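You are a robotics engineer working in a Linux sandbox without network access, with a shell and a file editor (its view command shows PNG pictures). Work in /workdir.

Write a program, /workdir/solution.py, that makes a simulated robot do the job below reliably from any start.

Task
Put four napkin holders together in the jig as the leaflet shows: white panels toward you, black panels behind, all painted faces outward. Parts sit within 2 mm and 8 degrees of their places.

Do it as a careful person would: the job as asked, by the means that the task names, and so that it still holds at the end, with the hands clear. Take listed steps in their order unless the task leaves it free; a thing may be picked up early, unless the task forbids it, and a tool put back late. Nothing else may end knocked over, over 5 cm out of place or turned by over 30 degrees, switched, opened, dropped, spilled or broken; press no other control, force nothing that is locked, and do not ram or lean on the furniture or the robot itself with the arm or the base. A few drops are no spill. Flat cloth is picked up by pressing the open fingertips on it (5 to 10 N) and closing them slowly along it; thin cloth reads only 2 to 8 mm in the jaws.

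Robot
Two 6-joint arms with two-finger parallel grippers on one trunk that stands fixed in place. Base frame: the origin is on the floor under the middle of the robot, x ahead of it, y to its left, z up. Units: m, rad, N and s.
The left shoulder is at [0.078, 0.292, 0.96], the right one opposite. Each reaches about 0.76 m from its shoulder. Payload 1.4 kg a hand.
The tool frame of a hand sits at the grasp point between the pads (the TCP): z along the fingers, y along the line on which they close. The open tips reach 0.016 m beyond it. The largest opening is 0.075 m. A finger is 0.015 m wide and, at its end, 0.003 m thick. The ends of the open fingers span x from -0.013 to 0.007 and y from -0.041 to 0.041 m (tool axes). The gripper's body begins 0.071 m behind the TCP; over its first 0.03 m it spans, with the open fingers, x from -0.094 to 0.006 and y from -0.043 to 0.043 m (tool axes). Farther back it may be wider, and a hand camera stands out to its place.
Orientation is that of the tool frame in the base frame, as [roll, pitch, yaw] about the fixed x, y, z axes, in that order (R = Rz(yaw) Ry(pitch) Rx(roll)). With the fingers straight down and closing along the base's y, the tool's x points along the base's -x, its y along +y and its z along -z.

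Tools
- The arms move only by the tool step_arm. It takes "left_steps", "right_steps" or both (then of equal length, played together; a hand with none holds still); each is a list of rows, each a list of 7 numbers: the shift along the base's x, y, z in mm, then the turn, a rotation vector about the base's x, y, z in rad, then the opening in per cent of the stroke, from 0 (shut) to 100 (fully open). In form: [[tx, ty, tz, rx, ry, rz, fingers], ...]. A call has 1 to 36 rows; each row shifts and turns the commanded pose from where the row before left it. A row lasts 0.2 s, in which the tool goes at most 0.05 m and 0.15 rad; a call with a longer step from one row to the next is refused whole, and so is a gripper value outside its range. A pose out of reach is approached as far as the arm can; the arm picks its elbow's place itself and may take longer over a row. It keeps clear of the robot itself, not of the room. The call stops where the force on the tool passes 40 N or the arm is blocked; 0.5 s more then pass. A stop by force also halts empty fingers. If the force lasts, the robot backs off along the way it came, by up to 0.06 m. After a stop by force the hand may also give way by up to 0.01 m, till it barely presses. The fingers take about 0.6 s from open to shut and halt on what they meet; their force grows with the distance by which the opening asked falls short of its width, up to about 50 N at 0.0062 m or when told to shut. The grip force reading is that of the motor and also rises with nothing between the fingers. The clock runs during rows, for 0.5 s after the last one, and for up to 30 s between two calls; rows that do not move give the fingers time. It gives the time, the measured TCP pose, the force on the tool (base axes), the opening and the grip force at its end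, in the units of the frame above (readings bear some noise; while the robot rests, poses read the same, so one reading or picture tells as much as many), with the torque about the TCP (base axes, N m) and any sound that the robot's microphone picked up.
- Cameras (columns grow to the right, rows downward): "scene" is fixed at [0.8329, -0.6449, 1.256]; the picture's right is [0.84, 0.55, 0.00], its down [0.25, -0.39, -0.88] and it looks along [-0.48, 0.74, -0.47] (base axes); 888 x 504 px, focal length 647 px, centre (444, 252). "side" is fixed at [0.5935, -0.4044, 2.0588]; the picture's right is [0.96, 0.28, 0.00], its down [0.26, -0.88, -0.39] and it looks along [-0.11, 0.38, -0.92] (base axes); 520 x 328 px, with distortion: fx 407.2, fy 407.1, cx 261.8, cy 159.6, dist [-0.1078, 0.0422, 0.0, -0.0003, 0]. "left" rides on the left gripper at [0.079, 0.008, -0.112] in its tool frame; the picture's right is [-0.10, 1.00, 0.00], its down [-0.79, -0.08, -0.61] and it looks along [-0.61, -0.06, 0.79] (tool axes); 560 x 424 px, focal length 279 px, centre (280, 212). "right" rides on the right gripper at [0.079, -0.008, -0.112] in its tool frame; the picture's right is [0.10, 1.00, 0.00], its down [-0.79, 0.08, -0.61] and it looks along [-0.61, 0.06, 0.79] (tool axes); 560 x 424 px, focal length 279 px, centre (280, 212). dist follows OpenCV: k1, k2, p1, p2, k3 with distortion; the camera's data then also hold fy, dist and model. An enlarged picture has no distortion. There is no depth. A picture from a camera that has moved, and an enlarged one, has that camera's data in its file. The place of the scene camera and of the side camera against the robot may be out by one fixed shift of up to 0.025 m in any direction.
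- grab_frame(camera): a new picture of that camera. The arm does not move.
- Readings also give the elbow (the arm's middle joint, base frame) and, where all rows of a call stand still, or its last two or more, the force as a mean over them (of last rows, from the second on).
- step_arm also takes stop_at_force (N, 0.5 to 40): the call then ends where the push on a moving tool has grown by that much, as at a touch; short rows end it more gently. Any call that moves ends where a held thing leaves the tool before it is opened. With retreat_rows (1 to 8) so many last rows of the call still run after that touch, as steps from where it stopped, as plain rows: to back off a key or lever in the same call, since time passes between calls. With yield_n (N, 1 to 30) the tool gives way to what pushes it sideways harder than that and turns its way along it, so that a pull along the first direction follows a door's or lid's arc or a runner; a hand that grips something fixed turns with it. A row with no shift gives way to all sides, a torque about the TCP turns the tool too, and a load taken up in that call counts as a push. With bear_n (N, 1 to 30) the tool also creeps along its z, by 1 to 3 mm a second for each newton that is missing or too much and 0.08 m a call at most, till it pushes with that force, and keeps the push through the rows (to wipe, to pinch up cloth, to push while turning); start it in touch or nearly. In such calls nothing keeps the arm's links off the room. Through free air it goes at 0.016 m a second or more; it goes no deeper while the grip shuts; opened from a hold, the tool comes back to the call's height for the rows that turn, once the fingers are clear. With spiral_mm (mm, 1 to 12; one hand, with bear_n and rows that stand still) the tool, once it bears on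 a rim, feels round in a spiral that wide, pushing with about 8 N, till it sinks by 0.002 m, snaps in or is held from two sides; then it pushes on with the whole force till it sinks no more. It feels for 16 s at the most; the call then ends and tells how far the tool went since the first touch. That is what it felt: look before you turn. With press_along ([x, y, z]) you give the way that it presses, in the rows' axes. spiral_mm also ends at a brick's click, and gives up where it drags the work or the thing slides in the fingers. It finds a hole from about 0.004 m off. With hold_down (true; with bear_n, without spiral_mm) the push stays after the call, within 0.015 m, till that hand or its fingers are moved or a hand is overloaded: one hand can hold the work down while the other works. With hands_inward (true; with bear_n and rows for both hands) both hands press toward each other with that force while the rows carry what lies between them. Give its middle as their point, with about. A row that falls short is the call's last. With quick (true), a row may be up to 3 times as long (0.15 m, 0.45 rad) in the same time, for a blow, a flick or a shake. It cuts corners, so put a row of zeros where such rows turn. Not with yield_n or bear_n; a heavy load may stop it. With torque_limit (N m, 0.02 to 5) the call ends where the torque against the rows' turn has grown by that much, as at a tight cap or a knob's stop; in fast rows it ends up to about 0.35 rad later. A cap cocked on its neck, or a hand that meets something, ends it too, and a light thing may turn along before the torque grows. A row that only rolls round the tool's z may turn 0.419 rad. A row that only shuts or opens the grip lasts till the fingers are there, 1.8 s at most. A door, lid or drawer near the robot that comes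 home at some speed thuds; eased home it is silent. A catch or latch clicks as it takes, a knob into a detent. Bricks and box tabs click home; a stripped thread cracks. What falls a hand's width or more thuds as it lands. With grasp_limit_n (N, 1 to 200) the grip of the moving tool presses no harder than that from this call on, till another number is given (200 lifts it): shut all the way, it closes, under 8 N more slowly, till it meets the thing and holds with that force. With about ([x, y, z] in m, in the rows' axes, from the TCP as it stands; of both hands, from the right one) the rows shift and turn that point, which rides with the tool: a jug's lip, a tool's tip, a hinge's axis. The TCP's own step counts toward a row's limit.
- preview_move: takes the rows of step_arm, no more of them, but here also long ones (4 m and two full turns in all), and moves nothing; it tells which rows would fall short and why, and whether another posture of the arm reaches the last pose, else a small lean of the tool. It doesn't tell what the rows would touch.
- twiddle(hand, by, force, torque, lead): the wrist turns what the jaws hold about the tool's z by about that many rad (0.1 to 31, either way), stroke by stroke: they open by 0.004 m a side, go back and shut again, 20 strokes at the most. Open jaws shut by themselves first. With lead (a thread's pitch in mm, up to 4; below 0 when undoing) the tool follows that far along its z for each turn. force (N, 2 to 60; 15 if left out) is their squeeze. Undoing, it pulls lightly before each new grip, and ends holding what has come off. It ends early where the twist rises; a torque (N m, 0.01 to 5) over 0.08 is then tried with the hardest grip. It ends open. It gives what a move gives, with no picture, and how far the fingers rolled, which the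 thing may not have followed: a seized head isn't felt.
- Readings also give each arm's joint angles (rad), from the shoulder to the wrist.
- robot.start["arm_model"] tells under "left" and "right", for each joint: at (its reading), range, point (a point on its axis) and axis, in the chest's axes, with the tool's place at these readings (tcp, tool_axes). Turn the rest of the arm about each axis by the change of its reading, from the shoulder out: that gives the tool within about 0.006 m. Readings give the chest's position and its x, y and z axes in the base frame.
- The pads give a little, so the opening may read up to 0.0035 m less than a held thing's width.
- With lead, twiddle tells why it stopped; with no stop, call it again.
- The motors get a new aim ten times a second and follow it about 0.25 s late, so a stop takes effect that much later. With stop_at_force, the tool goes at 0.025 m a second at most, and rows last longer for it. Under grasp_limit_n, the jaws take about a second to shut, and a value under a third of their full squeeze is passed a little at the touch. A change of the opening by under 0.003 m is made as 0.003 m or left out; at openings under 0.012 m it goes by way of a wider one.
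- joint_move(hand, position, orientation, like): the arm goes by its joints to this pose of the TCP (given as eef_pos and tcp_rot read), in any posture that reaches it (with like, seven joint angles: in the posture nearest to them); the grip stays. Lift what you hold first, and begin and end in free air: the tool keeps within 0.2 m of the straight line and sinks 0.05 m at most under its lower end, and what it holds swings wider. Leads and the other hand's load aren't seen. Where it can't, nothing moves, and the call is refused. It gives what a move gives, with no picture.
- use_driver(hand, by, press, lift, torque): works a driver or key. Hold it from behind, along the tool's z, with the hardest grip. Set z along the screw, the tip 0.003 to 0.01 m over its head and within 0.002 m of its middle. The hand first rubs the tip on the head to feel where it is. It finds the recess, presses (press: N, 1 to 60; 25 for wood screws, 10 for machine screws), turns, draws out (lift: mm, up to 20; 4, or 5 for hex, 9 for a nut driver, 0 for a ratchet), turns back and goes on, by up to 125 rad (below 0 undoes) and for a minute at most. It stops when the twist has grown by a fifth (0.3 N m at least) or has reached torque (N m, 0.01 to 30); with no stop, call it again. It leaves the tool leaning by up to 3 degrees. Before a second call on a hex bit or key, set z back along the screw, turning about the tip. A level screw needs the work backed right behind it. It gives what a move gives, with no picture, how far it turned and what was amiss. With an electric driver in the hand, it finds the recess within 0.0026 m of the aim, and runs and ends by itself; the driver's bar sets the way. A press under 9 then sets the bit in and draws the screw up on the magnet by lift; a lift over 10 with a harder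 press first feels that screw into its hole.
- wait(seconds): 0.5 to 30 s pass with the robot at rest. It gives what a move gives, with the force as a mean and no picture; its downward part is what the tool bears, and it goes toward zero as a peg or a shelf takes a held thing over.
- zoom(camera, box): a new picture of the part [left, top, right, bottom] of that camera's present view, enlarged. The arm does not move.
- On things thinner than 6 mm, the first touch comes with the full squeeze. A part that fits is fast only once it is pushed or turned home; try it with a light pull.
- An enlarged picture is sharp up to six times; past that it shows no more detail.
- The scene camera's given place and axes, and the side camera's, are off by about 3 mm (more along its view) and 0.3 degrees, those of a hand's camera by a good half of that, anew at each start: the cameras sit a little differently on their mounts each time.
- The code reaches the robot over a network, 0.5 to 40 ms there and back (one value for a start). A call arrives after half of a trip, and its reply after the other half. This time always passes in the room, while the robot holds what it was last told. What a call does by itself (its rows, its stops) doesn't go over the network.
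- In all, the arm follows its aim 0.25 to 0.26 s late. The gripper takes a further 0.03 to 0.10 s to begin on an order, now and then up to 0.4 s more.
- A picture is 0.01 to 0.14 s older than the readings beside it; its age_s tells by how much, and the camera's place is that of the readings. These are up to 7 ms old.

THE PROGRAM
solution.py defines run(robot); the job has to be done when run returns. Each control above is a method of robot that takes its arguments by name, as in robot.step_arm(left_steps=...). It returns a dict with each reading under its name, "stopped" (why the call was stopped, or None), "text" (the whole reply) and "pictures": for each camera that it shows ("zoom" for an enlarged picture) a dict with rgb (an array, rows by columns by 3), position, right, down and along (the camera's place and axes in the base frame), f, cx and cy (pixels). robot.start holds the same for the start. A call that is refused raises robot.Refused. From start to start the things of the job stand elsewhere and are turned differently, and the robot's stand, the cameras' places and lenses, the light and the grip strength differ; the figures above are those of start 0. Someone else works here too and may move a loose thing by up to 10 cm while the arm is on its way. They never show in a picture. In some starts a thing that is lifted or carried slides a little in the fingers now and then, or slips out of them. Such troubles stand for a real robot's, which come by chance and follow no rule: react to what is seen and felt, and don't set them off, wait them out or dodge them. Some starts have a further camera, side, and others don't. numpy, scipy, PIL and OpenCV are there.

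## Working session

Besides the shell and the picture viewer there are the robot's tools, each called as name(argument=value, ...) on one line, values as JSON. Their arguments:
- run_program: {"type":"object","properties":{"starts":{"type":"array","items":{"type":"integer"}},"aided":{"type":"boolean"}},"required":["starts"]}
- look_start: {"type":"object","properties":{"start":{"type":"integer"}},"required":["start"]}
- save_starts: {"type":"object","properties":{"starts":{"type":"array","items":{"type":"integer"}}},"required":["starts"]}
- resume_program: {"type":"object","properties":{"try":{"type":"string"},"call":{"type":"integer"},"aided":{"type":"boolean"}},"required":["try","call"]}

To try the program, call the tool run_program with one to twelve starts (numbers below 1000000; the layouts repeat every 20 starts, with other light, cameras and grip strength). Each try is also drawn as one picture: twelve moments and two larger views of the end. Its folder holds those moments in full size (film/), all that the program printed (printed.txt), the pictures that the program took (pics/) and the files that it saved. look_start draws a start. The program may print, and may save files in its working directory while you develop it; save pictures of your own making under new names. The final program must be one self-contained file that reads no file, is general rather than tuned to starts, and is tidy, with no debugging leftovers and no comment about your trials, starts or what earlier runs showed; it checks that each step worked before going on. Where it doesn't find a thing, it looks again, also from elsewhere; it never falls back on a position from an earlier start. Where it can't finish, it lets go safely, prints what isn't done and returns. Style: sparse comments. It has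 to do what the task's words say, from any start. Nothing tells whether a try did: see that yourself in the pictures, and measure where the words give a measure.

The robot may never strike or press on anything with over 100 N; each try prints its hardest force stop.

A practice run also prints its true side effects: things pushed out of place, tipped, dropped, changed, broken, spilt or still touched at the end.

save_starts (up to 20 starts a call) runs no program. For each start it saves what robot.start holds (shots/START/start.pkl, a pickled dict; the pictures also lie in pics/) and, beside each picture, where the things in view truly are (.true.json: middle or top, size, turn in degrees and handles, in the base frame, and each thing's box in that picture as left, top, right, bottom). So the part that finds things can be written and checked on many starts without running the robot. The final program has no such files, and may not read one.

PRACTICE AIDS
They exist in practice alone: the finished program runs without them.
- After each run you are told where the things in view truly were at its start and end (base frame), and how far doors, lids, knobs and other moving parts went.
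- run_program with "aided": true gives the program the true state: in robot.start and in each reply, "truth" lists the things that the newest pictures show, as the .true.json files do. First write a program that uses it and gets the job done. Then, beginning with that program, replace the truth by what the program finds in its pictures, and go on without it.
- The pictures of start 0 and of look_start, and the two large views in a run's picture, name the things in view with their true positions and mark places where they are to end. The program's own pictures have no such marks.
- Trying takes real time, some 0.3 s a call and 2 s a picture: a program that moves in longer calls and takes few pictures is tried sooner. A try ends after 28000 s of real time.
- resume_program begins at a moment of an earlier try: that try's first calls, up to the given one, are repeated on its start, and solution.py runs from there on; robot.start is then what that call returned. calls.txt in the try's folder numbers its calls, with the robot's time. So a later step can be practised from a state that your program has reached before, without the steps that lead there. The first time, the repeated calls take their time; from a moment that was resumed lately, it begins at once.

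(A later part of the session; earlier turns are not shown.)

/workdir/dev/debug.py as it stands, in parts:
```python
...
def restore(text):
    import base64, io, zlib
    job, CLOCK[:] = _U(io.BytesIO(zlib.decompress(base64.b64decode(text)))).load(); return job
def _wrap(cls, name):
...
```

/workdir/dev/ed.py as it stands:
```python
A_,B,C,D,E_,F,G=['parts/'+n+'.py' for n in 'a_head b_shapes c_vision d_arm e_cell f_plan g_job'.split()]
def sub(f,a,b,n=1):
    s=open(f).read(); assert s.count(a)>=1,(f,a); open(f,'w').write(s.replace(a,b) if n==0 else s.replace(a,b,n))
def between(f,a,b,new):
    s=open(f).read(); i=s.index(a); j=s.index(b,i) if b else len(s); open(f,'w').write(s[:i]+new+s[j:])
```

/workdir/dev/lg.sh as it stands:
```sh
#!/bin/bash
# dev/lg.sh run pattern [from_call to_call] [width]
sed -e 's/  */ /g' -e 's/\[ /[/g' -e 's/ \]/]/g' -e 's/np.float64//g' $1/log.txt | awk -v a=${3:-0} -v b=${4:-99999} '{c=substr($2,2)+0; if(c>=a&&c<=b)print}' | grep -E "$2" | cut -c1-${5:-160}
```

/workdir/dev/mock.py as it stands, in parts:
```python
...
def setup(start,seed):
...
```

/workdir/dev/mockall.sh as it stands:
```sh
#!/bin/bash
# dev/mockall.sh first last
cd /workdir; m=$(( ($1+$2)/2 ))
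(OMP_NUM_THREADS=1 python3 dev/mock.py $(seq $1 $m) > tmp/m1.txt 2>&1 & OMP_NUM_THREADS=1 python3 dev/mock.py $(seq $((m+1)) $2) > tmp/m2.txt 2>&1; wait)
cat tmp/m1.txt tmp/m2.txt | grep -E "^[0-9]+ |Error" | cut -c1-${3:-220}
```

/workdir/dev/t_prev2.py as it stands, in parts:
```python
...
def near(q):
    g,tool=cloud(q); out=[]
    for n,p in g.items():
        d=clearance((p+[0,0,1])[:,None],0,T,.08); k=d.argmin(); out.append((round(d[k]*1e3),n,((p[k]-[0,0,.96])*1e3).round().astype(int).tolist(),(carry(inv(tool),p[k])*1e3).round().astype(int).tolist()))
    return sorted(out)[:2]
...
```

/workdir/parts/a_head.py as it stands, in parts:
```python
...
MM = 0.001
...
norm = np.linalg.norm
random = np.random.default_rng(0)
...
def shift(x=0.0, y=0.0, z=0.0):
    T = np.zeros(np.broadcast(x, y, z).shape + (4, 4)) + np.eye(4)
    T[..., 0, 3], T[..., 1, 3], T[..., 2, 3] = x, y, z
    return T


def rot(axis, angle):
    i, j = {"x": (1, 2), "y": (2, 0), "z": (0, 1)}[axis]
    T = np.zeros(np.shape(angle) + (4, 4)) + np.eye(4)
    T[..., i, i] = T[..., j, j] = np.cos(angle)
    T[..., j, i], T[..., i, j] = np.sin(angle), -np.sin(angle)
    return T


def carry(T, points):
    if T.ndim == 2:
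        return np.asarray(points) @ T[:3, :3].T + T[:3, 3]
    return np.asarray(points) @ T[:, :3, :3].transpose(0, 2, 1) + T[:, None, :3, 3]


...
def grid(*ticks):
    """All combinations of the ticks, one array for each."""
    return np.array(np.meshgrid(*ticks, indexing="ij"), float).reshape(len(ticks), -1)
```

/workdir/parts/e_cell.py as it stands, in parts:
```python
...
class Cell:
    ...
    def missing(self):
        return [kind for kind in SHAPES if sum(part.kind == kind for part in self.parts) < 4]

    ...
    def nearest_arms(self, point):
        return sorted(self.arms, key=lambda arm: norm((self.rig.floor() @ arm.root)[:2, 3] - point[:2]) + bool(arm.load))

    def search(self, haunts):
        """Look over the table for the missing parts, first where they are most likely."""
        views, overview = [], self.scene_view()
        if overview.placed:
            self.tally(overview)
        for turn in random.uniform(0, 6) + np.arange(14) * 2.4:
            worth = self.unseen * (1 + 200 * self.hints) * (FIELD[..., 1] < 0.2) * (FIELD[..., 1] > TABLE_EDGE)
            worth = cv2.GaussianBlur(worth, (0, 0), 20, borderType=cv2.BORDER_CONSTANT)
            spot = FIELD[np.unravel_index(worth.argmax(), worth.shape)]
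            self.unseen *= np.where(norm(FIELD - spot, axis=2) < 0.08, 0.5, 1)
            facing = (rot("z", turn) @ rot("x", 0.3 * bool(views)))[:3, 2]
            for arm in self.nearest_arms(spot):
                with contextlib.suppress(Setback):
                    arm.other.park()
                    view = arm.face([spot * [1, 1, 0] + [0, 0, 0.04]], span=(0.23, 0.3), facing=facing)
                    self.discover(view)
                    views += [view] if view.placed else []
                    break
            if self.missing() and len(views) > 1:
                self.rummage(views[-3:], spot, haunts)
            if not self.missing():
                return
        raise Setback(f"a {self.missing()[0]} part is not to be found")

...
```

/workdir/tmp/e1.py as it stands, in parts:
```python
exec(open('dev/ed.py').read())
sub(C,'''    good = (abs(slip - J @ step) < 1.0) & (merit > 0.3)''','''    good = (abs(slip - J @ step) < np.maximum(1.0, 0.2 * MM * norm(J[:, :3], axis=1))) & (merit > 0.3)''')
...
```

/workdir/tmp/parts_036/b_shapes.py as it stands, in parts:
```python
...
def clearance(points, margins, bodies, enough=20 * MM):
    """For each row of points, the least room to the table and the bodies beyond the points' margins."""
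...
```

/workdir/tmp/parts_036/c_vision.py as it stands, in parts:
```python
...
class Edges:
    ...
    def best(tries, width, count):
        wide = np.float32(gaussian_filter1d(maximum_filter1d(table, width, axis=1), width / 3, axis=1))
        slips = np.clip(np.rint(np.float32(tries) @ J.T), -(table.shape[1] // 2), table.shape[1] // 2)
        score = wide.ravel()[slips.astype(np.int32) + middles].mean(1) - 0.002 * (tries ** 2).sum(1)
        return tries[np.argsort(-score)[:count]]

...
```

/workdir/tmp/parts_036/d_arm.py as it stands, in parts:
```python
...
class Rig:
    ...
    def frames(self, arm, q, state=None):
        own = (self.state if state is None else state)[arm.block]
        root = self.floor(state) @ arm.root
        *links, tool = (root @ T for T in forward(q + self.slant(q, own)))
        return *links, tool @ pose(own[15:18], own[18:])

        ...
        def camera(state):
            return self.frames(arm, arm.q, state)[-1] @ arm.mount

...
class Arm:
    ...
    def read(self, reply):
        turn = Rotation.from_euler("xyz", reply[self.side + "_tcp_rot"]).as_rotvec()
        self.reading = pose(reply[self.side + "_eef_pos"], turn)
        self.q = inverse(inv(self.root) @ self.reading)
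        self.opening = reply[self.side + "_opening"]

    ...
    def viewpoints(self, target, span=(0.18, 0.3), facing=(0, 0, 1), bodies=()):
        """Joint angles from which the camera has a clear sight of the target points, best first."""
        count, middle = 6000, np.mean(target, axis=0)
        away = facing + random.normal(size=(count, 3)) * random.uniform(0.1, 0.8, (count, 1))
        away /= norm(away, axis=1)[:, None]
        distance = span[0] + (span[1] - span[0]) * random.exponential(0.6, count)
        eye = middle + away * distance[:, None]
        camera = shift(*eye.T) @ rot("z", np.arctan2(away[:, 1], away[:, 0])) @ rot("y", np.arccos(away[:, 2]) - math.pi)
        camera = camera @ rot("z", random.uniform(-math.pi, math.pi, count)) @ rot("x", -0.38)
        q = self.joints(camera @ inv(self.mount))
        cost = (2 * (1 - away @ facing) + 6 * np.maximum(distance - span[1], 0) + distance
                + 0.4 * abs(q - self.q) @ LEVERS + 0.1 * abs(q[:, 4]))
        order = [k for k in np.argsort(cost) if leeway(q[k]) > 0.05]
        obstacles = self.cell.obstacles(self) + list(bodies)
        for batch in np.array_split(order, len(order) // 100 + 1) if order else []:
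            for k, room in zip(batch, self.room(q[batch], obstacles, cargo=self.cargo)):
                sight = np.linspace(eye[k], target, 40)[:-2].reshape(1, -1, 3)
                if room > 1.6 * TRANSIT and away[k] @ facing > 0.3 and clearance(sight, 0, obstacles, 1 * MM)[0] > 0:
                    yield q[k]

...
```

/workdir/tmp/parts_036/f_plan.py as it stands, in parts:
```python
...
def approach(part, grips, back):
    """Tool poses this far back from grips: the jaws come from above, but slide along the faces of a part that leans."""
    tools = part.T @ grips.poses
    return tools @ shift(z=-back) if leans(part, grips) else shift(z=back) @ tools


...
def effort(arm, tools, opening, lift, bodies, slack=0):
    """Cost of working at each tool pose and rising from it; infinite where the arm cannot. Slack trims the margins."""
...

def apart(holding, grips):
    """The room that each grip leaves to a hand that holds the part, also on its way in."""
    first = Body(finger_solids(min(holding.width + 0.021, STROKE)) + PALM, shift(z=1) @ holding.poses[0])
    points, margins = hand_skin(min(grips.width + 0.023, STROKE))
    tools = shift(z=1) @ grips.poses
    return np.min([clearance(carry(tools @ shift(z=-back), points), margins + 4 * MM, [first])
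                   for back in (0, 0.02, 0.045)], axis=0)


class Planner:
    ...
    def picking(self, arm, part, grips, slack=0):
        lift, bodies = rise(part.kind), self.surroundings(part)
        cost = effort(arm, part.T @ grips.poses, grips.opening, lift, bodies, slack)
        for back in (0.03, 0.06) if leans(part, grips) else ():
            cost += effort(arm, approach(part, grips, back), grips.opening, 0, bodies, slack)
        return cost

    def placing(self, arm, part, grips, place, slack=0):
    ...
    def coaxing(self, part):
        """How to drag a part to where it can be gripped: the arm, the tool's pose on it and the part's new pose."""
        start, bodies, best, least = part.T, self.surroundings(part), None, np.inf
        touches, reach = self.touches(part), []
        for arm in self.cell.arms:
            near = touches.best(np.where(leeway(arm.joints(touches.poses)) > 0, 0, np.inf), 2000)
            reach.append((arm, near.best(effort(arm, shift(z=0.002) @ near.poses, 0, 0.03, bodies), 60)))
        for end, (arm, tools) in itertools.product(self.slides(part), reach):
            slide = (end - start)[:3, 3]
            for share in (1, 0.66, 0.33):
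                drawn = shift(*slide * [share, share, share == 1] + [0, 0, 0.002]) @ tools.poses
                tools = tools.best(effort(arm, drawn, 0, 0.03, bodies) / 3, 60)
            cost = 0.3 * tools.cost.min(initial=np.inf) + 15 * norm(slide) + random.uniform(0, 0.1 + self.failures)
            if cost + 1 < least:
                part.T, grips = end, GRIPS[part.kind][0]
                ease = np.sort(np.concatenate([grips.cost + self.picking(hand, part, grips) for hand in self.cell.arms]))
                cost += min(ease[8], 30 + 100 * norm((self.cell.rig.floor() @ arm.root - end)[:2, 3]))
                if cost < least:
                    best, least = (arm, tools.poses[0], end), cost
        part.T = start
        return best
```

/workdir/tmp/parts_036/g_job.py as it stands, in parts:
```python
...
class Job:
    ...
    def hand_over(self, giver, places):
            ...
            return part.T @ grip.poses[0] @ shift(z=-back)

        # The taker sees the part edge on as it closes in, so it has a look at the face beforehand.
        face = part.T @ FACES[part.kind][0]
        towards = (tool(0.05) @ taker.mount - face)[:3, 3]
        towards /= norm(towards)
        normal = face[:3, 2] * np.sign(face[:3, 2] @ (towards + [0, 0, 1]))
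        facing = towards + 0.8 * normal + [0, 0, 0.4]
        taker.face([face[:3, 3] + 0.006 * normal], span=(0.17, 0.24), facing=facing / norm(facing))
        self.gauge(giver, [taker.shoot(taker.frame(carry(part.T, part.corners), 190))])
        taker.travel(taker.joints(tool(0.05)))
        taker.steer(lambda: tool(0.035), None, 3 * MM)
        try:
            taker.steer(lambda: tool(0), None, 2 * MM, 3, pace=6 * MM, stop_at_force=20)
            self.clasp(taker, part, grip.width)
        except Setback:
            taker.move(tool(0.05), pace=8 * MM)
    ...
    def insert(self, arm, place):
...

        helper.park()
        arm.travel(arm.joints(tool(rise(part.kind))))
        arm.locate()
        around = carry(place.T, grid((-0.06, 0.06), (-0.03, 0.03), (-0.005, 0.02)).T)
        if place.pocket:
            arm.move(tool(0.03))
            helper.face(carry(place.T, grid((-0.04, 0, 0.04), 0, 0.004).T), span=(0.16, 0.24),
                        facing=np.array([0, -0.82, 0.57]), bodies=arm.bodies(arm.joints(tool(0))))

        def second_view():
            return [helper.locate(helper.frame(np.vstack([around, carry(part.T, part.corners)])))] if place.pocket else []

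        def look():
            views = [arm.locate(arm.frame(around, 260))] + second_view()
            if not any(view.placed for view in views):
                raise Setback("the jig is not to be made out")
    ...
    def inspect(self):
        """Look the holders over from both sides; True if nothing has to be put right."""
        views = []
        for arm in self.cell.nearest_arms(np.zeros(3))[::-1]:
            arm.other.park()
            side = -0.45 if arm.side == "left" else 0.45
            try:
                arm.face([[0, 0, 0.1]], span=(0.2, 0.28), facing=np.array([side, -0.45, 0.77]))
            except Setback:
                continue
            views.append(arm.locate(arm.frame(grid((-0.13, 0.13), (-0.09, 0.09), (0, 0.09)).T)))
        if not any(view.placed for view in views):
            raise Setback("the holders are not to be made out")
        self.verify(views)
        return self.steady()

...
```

View /workdir/v/m.png

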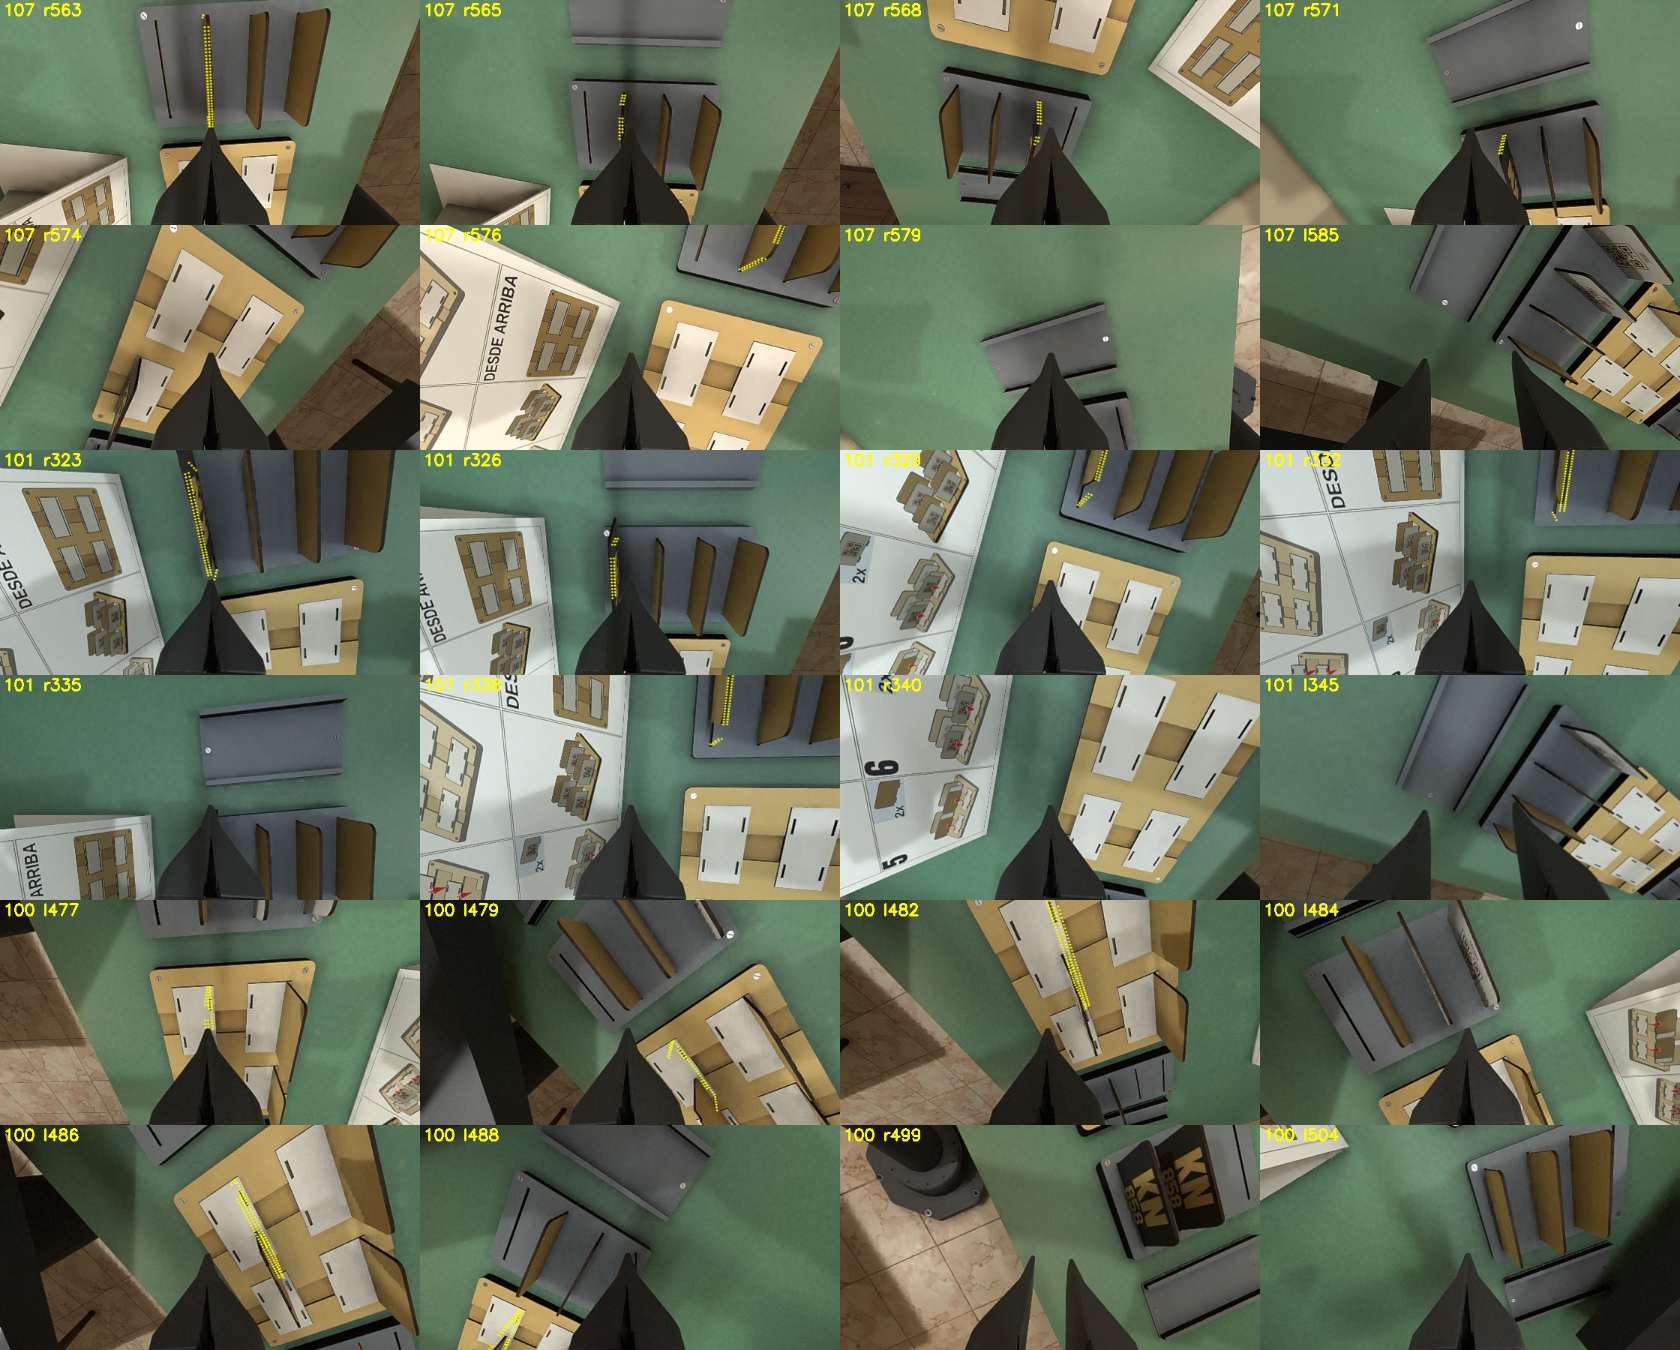

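```bash
cd /workdir && cat > /tmp/e2.py <<'EOF'
exec(open('dev/ed.py').read())
sub(E_,'''        for turn in random.uniform(0, 6) + np.arange(14) * 2.4:
''','''        for count in range(14):
''')
sub(E_,'''            facing = (rot("z", turn) @ rot("x", 0.3 * bool(views)))[:3, 2]
''','''            # From above, a panel that stands shows only its edge.
            slanted = count % 2 and "base" not in self.missing()
            facing = np.array([0, -slanted, 1.0]) + random.normal(size=3) * [0.3, 0.2, 0]
''')
sub(E_,'span=(0.23, 0.3), facing=facing)','span=(0.23, 0.3), facing=facing)')
sub(D,'''        count, middle = 6000, np.mean(target, axis=0)
''','''        count, middle, facing = 6000, np.mean(target, axis=0), facing / norm(facing)
''')
sub(G,'facing=facing / norm(facing))','facing=facing)')
sub(G,'facing=np.array([0, -0.82, 0.57])','facing=(0, -0.82, 0.57)')
sub(G,'facing=np.array([side, -0.45, 0.77])','facing=(side, -0.45, 0.77)')
sub(F,'''def apart(holding, grips):''','''def blindness(arm, tools, cost, part, bodies):
    """These costs of tool poses at a lying part, raised where other things hide the part from the hand's camera."""
    able = np.flatnonzero(np.isfinite(cost))
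    marks = carry(part.top, grid((-1, 0, 1), (-1, 1), 0).T * part.half)
    eyes = (shift(z=0.02) @ tools[able] @ arm.mount)[:, None, :3, 3]
    lines = np.linspace(marks, eyes, 24, axis=2)[:, :, 2:-4].reshape(-1, 18, 3)
    hidden = clearance(lines, 3 * MM, bodies, 1 * MM).reshape(-1, len(marks)) < 0
    return cost + np.bincount(able, 30 * hidden.mean(1) ** 2, len(cost))


def apart(holding, grips):''')
sub(F,'''            cost += effort(arm, approach(part, grips, back), grips.opening, 0, bodies, slack)
        return cost
''','''            cost += effort(arm, approach(part, grips, back), grips.opening, 0, bodies, slack)
        return cost if grips.width < 0.01 else blindness(arm, part.T @ grips.poses, cost, part, bodies)
''')
sub(F,'''            reach.append((arm, near.best(effort(arm, shift(z=0.002) @ near.poses, 0, 0.03, bodies), 60)))
''','''            cost = effort(arm, shift(z=0.002) @ near.poses, 0, 0.03, bodies)
            reach.append((arm, near.best(blindness(arm, near.poses, cost, part, bodies), 60)))
''')
EOF
python3 /tmp/e2.py; cat > dev/t_face.py <<'EOF'
import sys; sys.argv=sys.argv[:1]
exec(open('dev/mock.py').read().split("if __name__")[0])
for lay in (0,2,3,7):
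    job=setup(lay,lay); cell=job.cell
    for a in cell.arms: a.q=a.rest.copy()
    for spot in ((-.23,0),(-.064,.046),(.064,-.046),(.064,.046),(.23,0),(.23,.072)):
        spot=np.r_[spot,.04]; out=[]
        for k in range(4):
            facing=np.array([0,-1,1.])+random.normal(size=3)*[.3,.2,0]
            arm=cell.nearest_arms(spot)[0]
            q=next(arm.viewpoints([spot],span=(.23,.3),facing=facing),None)
            if q is None: out.append('none'); continue
            d=(cell.rig.frames(arm,q)[-1]@arm.mount)[:3,3]-spot; out.append('%s %.2f'%((d/norm(d)).round(1),norm(d)))
        print(lay,spot[:2],arm.side[0],*out)
EOF
python3 dev/t_face.py
```

```text
0 [-0.23  0.  ] l [ 0.1 -0.4  0.9] 0.23 [ 0.3 -0.6  0.7] 0.24 [-0.1 -0.5  0.9] 0.23 [-0.2 -0.5  0.9] 0.24
0 [-0.06  0.05] l [ 0.1 -0.6  0.8] 0.24 [-0.  -0.6  0.8] 0.23 [ 0.3 -0.7  0.7] 0.23 [-0.1 -0.5  0.9] 0.23
0 [ 0.06 -0.05] l [-0.2 -0.5  0.8] 0.24 [-0.3 -0.5  0.8] 0.24 [ 0.  -0.5  0.9] 0.24 [-0.2 -0.6  0.8] 0.25
0 [0.06 0.05] l [-0.2 -0.5  0.8] 0.24 [-0.2 -0.6  0.8] 0.24 [-0.2 -0.6  0.8] 0.24 [-0.3 -0.6  0.8] 0.23
0 [0.23 0.  ] r [-0.3 -0.8  0.5] 0.27 [-0.3 -0.8  0.5] 0.26 [-0.2 -0.8  0.5] 0.27 [-0.2 -0.8  0.6] 0.27
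0 [0.23 0.07] l [-0.3 -0.7  0.7] 0.26 [-0.2 -0.7  0.7] 0.24 [-0.4 -0.6  0.7] 0.27 [-0.2 -0.7  0.6] 0.24
2 [-0.23  0.  ] l [ 0.1 -0.6  0.8] 0.24 [-0.  -0.6  0.8] 0.23 [-0.2 -0.4  0.9] 0.24 [ 0.1 -0.4  0.9] 0.23
2 [-0.06  0.05] l [-0.1 -0.7  0.7] 0.23 [-0.1 -0.6  0.8] 0.24 [-0.  -0.6  0.8] 0.23 [-0.4 -0.5  0.8] 0.24
2 [ 0.06 -0.05] r [ 0.2 -0.6  0.8] 0.24 [ 0.1 -0.7  0.7] 0.24 [-0.  -0.8  0.7] 0.23 [-0.2 -0.7  0.7] 0.26
2 [0.06 0.05] l [-0.3 -0.6  0.7] 0.23 [-0.3 -0.5  0.8] 0.23 [-0.3 -0.5  0.8] 0.24 [-0.1 -0.6  0.8] 0.24
2 [0.23 0.  ] r [-0.4 -0.8  0.5] 0.26 [ 0.  -0.8  0.6] 0.26 [-0.1 -0.8  0.6] 0.28 [ 0.  -0.7  0.7] 0.28
2 [0.23 0.07] r [-0.3 -0.8  0.5] 0.27 [ 0.  -0.7  0.7] 0.28 [ 0.1 -0.7  0.7] 0.29 [ 0.  -0.7  0.7] 0.27
3 [-0.23  0.  ] l [ 0.2 -0.5  0.9] 0.24 [-0.1 -0.5  0.9] 0.25 [ 0.4 -0.5  0.8] 0.23 [ 0.1 -0.6  0.8] 0.24
3 [-0.06  0.05] l [-0.2 -0.6  0.8] 0.23 [-0.4 -0.4  0.8] 0.24 [-0.3 -0.4  0.9] 0.23 [ 0.2 -0.6  0.7] 0.24
3 [ 0.06 -0.05] r [ 0.1 -0.7  0.7] 0.28 [ 0.1 -0.7  0.7] 0.25 [-0.1 -0.7  0.7] 0.25 [-0.1 -0.7  0.7] 0.24
3 [0.06 0.05] l [ 0.1 -0.5  0.8] 0.23 [ 0.  -0.7  0.7] 0.23 [ 0.  -0.6  0.8] 0.23 [-0.4 -0.5  0.8] 0.23
3 [0.23 0.  ] r [-0.  -0.8  0.6] 0.26 [-0.  -0.8  0.6] 0.28 [-0.3 -0.8  0.6] 0.26 [-0.1 -0.8  0.7] 0.27
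3 [0.23 0.07] r [-0.  -0.8  0.5] 0.30 [ 0.1 -0.8  0.6] 0.28 [ 0.  -0.7  0.7] 0.28 [ 0.1 -0.6  0.8] 0.26
7 [-0.23  0.  ] r [-0.2 -0.7  0.7] 0.25 [-0.  -0.5  0.9] 0.24 [ 0.4 -0.6  0.7] 0.24 [-0.1 -0.6  0.8] 0.24
7 [-0.06  0.05] r [ 0.1 -0.6  0.8] 0.24 [ 0.  -0.7  0.7] 0.23 [-0.  -0.6  0.8] 0.24 [-0.1 -0.6  0.8] 0.24
7 [ 0.06 -0.05] r [ 0.3 -0.5  0.8] 0.25 [-0.1 -0.7  0.7] 0.26 [-0.1 -0.6  0.8] 0.24 [-0.3 -0.5  0.8] 0.24
7 [0.06 0.05] r [ 0.1 -0.7  0.7] 0.25 [-0.2 -0.6  0.8] 0.24 [-0.1 -0.7  0.7] 0.24 [-0.1 -0.7  0.7] 0.25
7 [0.23 0.  ] r [-0.  -0.7  0.7] 0.24 [ 0.  -0.6  0.8] 0.23 [-0.3 -0.6  0.8] 0.28 [-0.1 -0.7  0.7] 0.25
7 [0.23 0.07] r [-0.  -0.7  0.7] 0.24 [-0.1 -0.7  0.7] 0.23 [ 0.  -0.7  0.7] 0.23 [ 0.1 -0.7  0.7] 0.23
```

```bash
cd /workdir && sed -i 's/\.load(); return job$/.load(); job.cell.__dict__.setdefault("hints", 0 * job.cell.unseen); return job/' dev/debug.py && grep -n "hints" dev/debug.py && dev/mockall.sh 0 19 200
```

```text
68:    job, CLOCK[:] = _U(io.BytesIO(zlib.decompress(base64.b64decode(text)))).load(); job.cell.__dict__.setdefault("hints", 0 * job.cell.unseen); return job
0 ok 13s sim 943 pL iL|pL iL|pL iL|pR lR pL iL|pL hL hR iL|pL hL hR iL|pL iL|pL iL|pL hL hR iL|pR hR iL|pL iL|pL iL|
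1 ok 16s sim 811 pR iR|pR iR|pR iR|d pL lL pR iR|pR iR|pR hR hL iR|pR iR|pR iR|pR iR|pR iR|pR iR|pR iR|
2 ok 18s sim 1002 pL iL|pR iR|pL iL|d d pR lR pL iL|pL hL hR iL|pL hL hR iL|pL iL|pL iL|pL hL hR iL|pR hR iL|pL iL|pL iL|
3 ok 19s sim 960 pR iR|pL iL|pR iR|pL iL|pL hL hR iL|pL hL hR iL|pL iL|pL iL|pL hL hR iL|pR hR iL|pL iL|pL iL|
4 ok 18s sim 952 pL iL|pL iL|pL iL|pR lR pL iL|pL hL hR iL|pL hL hR iL|pL iL|pL iL|pL hL hR iL|pR hR iL|pL iL|pL iL|
5 ok 22s sim 955 pL iL|pL iL|pR iR|pL lL pL iL|pL hL hR iL|pL hL hR iL|pL iL|pL iL|pL hL hR iL|pR hR iL|pL iL|pL iL|
6 ok 17s sim 958 pL iL|pR iR|pL iL|pR lR pL iL|pL hL hR iL|pL hL hR iL|pL iL|pL iL|pL hL hR iL|pR hR iL|pL iL|pL iL|
7 ok 17s sim 823 pR iR|pL lL pR iR|pR lR pR iR|d pL lL pR iR|pR iR|pR iR|pR iR|pR iR|pR iR|pR iR|pR iR|pR iR|
8 ok 19s sim 992 pL iL|pL iL|pL iL|d pR lR pL iL|pL hL hR iL|pL hL hR iL|pL iL|pL iL|pL hL hR iL|pR hR iL|pL iL|pL iL|
9 ok 26s sim 982 pL iL|d pR iR|pL iL|pR lR pL iL|pL hL hR iL|pL hL hR iL|pL iL|pL iL|pL hL hR iL|pR hR iL|pL iL|pL iL|
10 ok 17s sim 933 pL iL|pL iL|pR iR|pR lR pL iL|pL hL hR iL|pL hL hR iL|pL iL|pL iL|pL hL hR iL|pR hR iL|pL iL|pL iL|
11 ok 22s sim 996 pR iR|pL iL|d pL iL|d pR lR pL iL|pL hL hR iL|pL hL hR iL|pL iL|pL iL|pL hL hR iL|pR hR iL|pL iL|pL iL|
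12 ok 19s sim 969 pL iL|pR iR|pL iL|d pR lR pL iL|pL hL hR iL|pL hL hR iL|pL iL|pL iL|pL hL hR iL|pR hR iL|pL iL|pL iL|
13 ok 13s sim 957 pL iL|pL iL|pL iL|pR lR pL iL|pL hL hR iL|pL hL hR iL|pL iL|pL iL|pL hL hR iL|pL hL hR iL|pL iL|pL iL|
14 ok 15s sim 967 pL iL|pL iL|pL iL|d pR lR pL iL|pL hL hR iL|pL hL hR iL|pL iL|pL iL|pL hL hR iL|pR hR iL|pL iL|pL iL|
15 ok 22s sim 956 pL iL|pL iL|pR iR|d pR lR pL iL|pL hL hR iL|pL hL hR iL|pL iL|pL iL|pL hL hR iL|pR hR iL|pL iL|pL iL|
16 ok 14s sim 925 pL iL|pL iL|pL iL|pL iL|pL hL hR iL|pL hL hR iL|pL iL|pL iL|pL hL hR iL|pR hR iL|pL iL|pL iL|
17 ok 16s sim 1020 pL iL|pL iL|pR lR pL iL|pR lR pL iL|pL hL hR iL|pL hL hR iL|pL iL|pL iL|pL hL hR iL|pL hL hR iL|pL iL|pL iL|
18 ok 13s sim 713 pR iR|pR iR|pR iR|d pL lL pR iR|pR iR|pR iR|pR iR|pR iR|pR iR|pR iR|pR iR|pR iR|
19 ok 19s sim 1038 pL iL|pR iR|pL iL|d d d pR lR pL iL|pL hL hR iL|pL hL hR iL|pL iL|pL iL|pL hL hR iL|pR hR iL|pL iL|pL iL|
```

```bash
cd /workdir && dev/lg.sh runs/034_start103 "SETBACK|CHOOSE|PICK|DRAG|INSERT|LAY|HAND|STOP" 0 420 200; grep -v " cam \| fit " runs/034_start103/log.txt | awk '{c=substr($2,2)+0} c>=160 && c<=192' | cut -c1-190
```

```text
 81.0 c31 CHOOSE base [51.39 -49.69 21.53 -0.01 -0. 113.73] [(-179.3), (-59.6), (-59.4), (-59.5)] ('right', array([-5.34, 0. , 12.49, 0. , 160.5 , 0.]), array([0.67]))
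 81.0 c31 PICK right base 
 108.7 c51 INSERT right base
 143.5 c83 CHOOSE base [-100.8 -129.53 15.58 6.09 -9.95 120.02] [(-59.6), (-59.4), (-59.5)] ('left', array([3.6 , -0. , 12.31, -178.84, 0. , 20.38]), array([0.43]))
 143.5 c83 PICK left base 
 168.6 c92 SETBACK a base part is no longer where it was
 172.2 c96 CHOOSE base [-370.95 107.63 13.28 -12.42 2.5 154.62] [(-59.1), (-59.2), (40.2)] ('left', array([-9.34, 0. , 12.49, 0. , 160.5 , 0.]), array([0.81]))
 172.2 c96 PICK left base 
 196.8 c112 INSERT left base
 223.5 c129 CHOOSE base [195.22 -158.97 5.61 -0.04 0. 163.9] [(-59.4), (40.9)] ('right', array([0. , -0. , 11.3, -180. , 0. , 0.]), array([0.64]))
 223.5 c129 PICK right base 
 249.3 c144 INSERT right base
 277.2 c165 CHOOSE base [-187.97 -165.54 5.54 0.01 0.02 115.53] [(40.7)] None
 277.2 c165 DRAG base
 312.6 c184 CHOOSE base [-183.12 -162.68 5.51 -0.01 0. 116.07] [(40.8)] None
 312.6 c184 DRAG base
 328.7 c196 CHOOSE base [-177.63 -158.73 7.21 -0.86 1.94 116.28] [(-39.6)] ('right', array([2.19, 0. , 11.91, 0. , 173.5 , 0.]), array([20.4]))
 328.7 c196 PICK right base 
 349.6 c205 SETBACK the right arm is held back
 349.6 c205 CHOOSE base [-177.74 -160.01 5.63 0.04 0.01 116.29] [(-38.4)] ('left', array([33.34, -0. , 12.49, -177.4 , 0. , 30.48]), array([21.61]))
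 349.6 c205 PICK left base 
 375.4 c219 SETBACK a base part is no longer where it was
 386.9 c225 CHOOSE base [-177.56 -158.67 6.62 0.84 2.25 116.28] [(-38.9)] ('right', array([-16.81, 0. , 11.91, 0. , 173.5 , 0.]), array([21.07]))
 386.9 c225 PICK right base 
 407.2 c233 SETBACK the right arm is held back
 407.2 c233 CHOOSE base [-177.9 -159.72 5.72 0.15 -0. 116.29] [(-37.1)] ('right', array([-38.4 , 0. , 12.31, -0. , -167. , -0.]), array([22.86]))
 407.2 c233 PICK right base 
 416.2 c241 SETBACK the right arm is held back
 416.2 c241 CHOOSE base [-177.94 -160.44 7.59 -0. 0. 116.31] [(-38.2)] ('left', array([45.6 , -0. , 12.31, -178.84, 0. , 20.38]), array([21.77]))
 416.2 c241 PICK left base 
 440.3 c254 SETBACK a base part is no longer where it was
 453.0 c261 CHOOSE base [-177.49 -158.67 6.97 0.55 2.57 116.28] [(-39.0)] ('left', array([31.6 , -0. , 12.31, -178.84, 0. , 20.38]), array([20.96]))
 453.0 c261 PICK left base 
 473.1 c280 LAY_DOWN left 
 487.5 c290 CHOOSE base [-30.01 -161.6 6.25 -0.28 0.81 179.73] [(-57.0)] ('left', array([10.07, -0. , 11.7 , -169.68, 0. , 60.09]), array([3.03]))
 487.5 c290 PICK left base 
 503.6 c309 INSERT left base
 526.7 c325 CHOOSE black [230. -24. 11.5 0. 0. 0.] [(87.2), (44.1)] ('right', array([-38. , 0. , 57. , 166.3 , 0. , 68.88]), array([22.49]))
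 526.7 c325 PICK right black 
 560.5 c339 HAND_OVER right 
 597.9 c354 INSERT left black
 642.1 c381 CHOOSE black [230. -72. 11.5 0. 0. 0.] [(87.1)] ('right', array([-38. , 0. , 57. , 166.3 , 0. , 68.88]), array([22.3]))
 642.1 c381 PICK right black 
 676.7 c403 HAND_OVER right 
 717.0 c419 INSERT left black
 271.9 c160   r 22 cmd [ -1.5  -0.4 -11.   -7.2   3.4   0.9] got [-0.4 -0.9 -7.8 -7.   3.9  0.6] F [1. 0. 6.] open 48.6 
 271.9 c161    LOOK err [ 0.68 -0.09  0.36  0.02 -0.26  0.14]
 273.5 c162   r 3 cmd [0. 0. 0. 0. 0. 0.] got [ 0.2  0.3 -1.  -0.1 -0.1  0.1] F [-0. -2.  3.] open 58.9 
 275.2 c163   r 6 cmd [-0.2 -0.7 46.1  0.1  0.1 -0.1] got [-0.4 -0.8 42.7  0.4 -0.1 -0.1] F [ 0.  2. -0.] open 58.5 
 277.2 c165    FINAL err [ 0.57 -0.05  0.58 -0.14 -0.46  0.18]
 277.2 c165 CHOOSE base [-187.97 -165.54    5.54    0.01    0.02  115.53] [np.float64(40.7)] None
 277.2 c165 CHECKPOINT
 277.2 c165 DRAG base
 291.4 c167   r 50 cmd [ 112.6 -391.3  229.3   14.7    3.5 -151.7] got [  94.6 -392.   232.    15.2    1.3 -151.8] F [1. 1. 1.] open 58.5 
 292.9 c168   l 3 cmd [0. 0. 0. 0. 0. 0.] got [-0.3  0.2  0.1  0.1  0.3  0. ] F [ 0. -1. -2.] open 0.0 
 300.6 c169   l 36 cmd [ 196.1 -249.3 -249.6   -3.4   12.1  -97.5] got [ 187.4 -265.2 -249.8   -2.7   14.1  -96.7] F [-3.  1. -0.] open 0.0 
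 301.5 c170   l 2 cmd [-0.   0.2 -0.3 -0.  -0.3 -0.4] got [-0.6  0.1 -1.2 -0.1 -0.3 -0.3] F [ 1.  0. -0.] open 0.0 
 303.0 c173   l 2 cmd [  1.   -0.8 -23.9   0.1  -0.2  -0.2] got [  0.5   0.3 -22.8  -0.   -0.3  -0.1] F [-1.  1.  3.] open 0.0 
 303.9 c175   l 1 cmd [ 0.4 -0.6  0.3 -0.5 -0.4 -0. ] got [-0.5 -0.4 -0.4 -0.  -0.3 -0.4] F [-1.  1.  1.] open 0.0 
 304.8 c177   l 1 cmd [ 0.8 -0.5  0.7 -0.5 -0.1  0.1] got [ 1.7 -0.9  2.  -0.7 -0.3  0.2] F [ 2. -1. -1.] open 0.0 
 308.1 c179   l 13 cmd [18.4  7.   6.1 -0.1  0.1  0. ] got [19.7  5.4  4.1 -0.4  0.1 -0.1] F [ 1. -1. -2.] open 0.0 
 309.2 c180   l 3 cmd [-0.   0.  30.4 -0.  -0.  -0. ] got [ 0.3 -0.9 30.  -0.  -0.  -0.2] F [-1.  1. -1.] open 0.0 
 309.2 c180 CHECKPOINT
 309.2 c180 SEARCH
 312.6 c181   l 14 cmd [ 12.6  -0.7  95.3   6.1   7.1 -12.8] got [ 13.1  -0.4  94.4   6.6   6.4 -12.3] F [-3.  1. -1.] open 0.0 
 312.6 c182 FOUND base [-183.12 -162.68    5.51   -0.01    0.    116.07] up 1.00
 312.6 c184 CHOOSE base [-183.12 -162.68    5.51   -0.01    0.    116.07] [np.float64(40.8)] None
 312.6 c184 CHECKPOINT
 312.6 c184 DRAG base
 318.9 c185   l 13 cmd [ -27.    -3.5 -107.7   -3.7   -4.3    6.2] got [ -25.6   -3.8 -105.    -3.5   -3.9    5.4] F [-0. -1.  1.] open 0.0 
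 319.9 c186   l 2 cmd [-1.8  0.7 -0.4 -0.4 -0.2  0.6] got [-3.   1.3 -0.5 -0.5 -0.2  0.7] F [-2. -0. -0.] open 0.0 
 321.3 c189   l 2 cmd [  1.   -0.1 -25.4   0.    0.    0.1] got [  1.6   0.3 -23.9  -0.   -0.2   0.2] F [-1.  0.  1.] open 0.0 
 324.4 c191   l 12 cmd [18.4  7.   7.7 -0.1  0.1  0. ] got [17.   5.4  5.7 -0.5  0.1  0.2] F [-0. -0. -1.] open 0.0 
 325.6 c192   l 3 cmd [-0.1  0.  30.4 -0.  -0.  -0. ] got [-0.2  1.2 29.8  0.  -0.  -0.1] F [-0. -0. -1.] open 0.0 
 325.6 c192 CHECKPOINT
 325.6 c192 SEARCH
```

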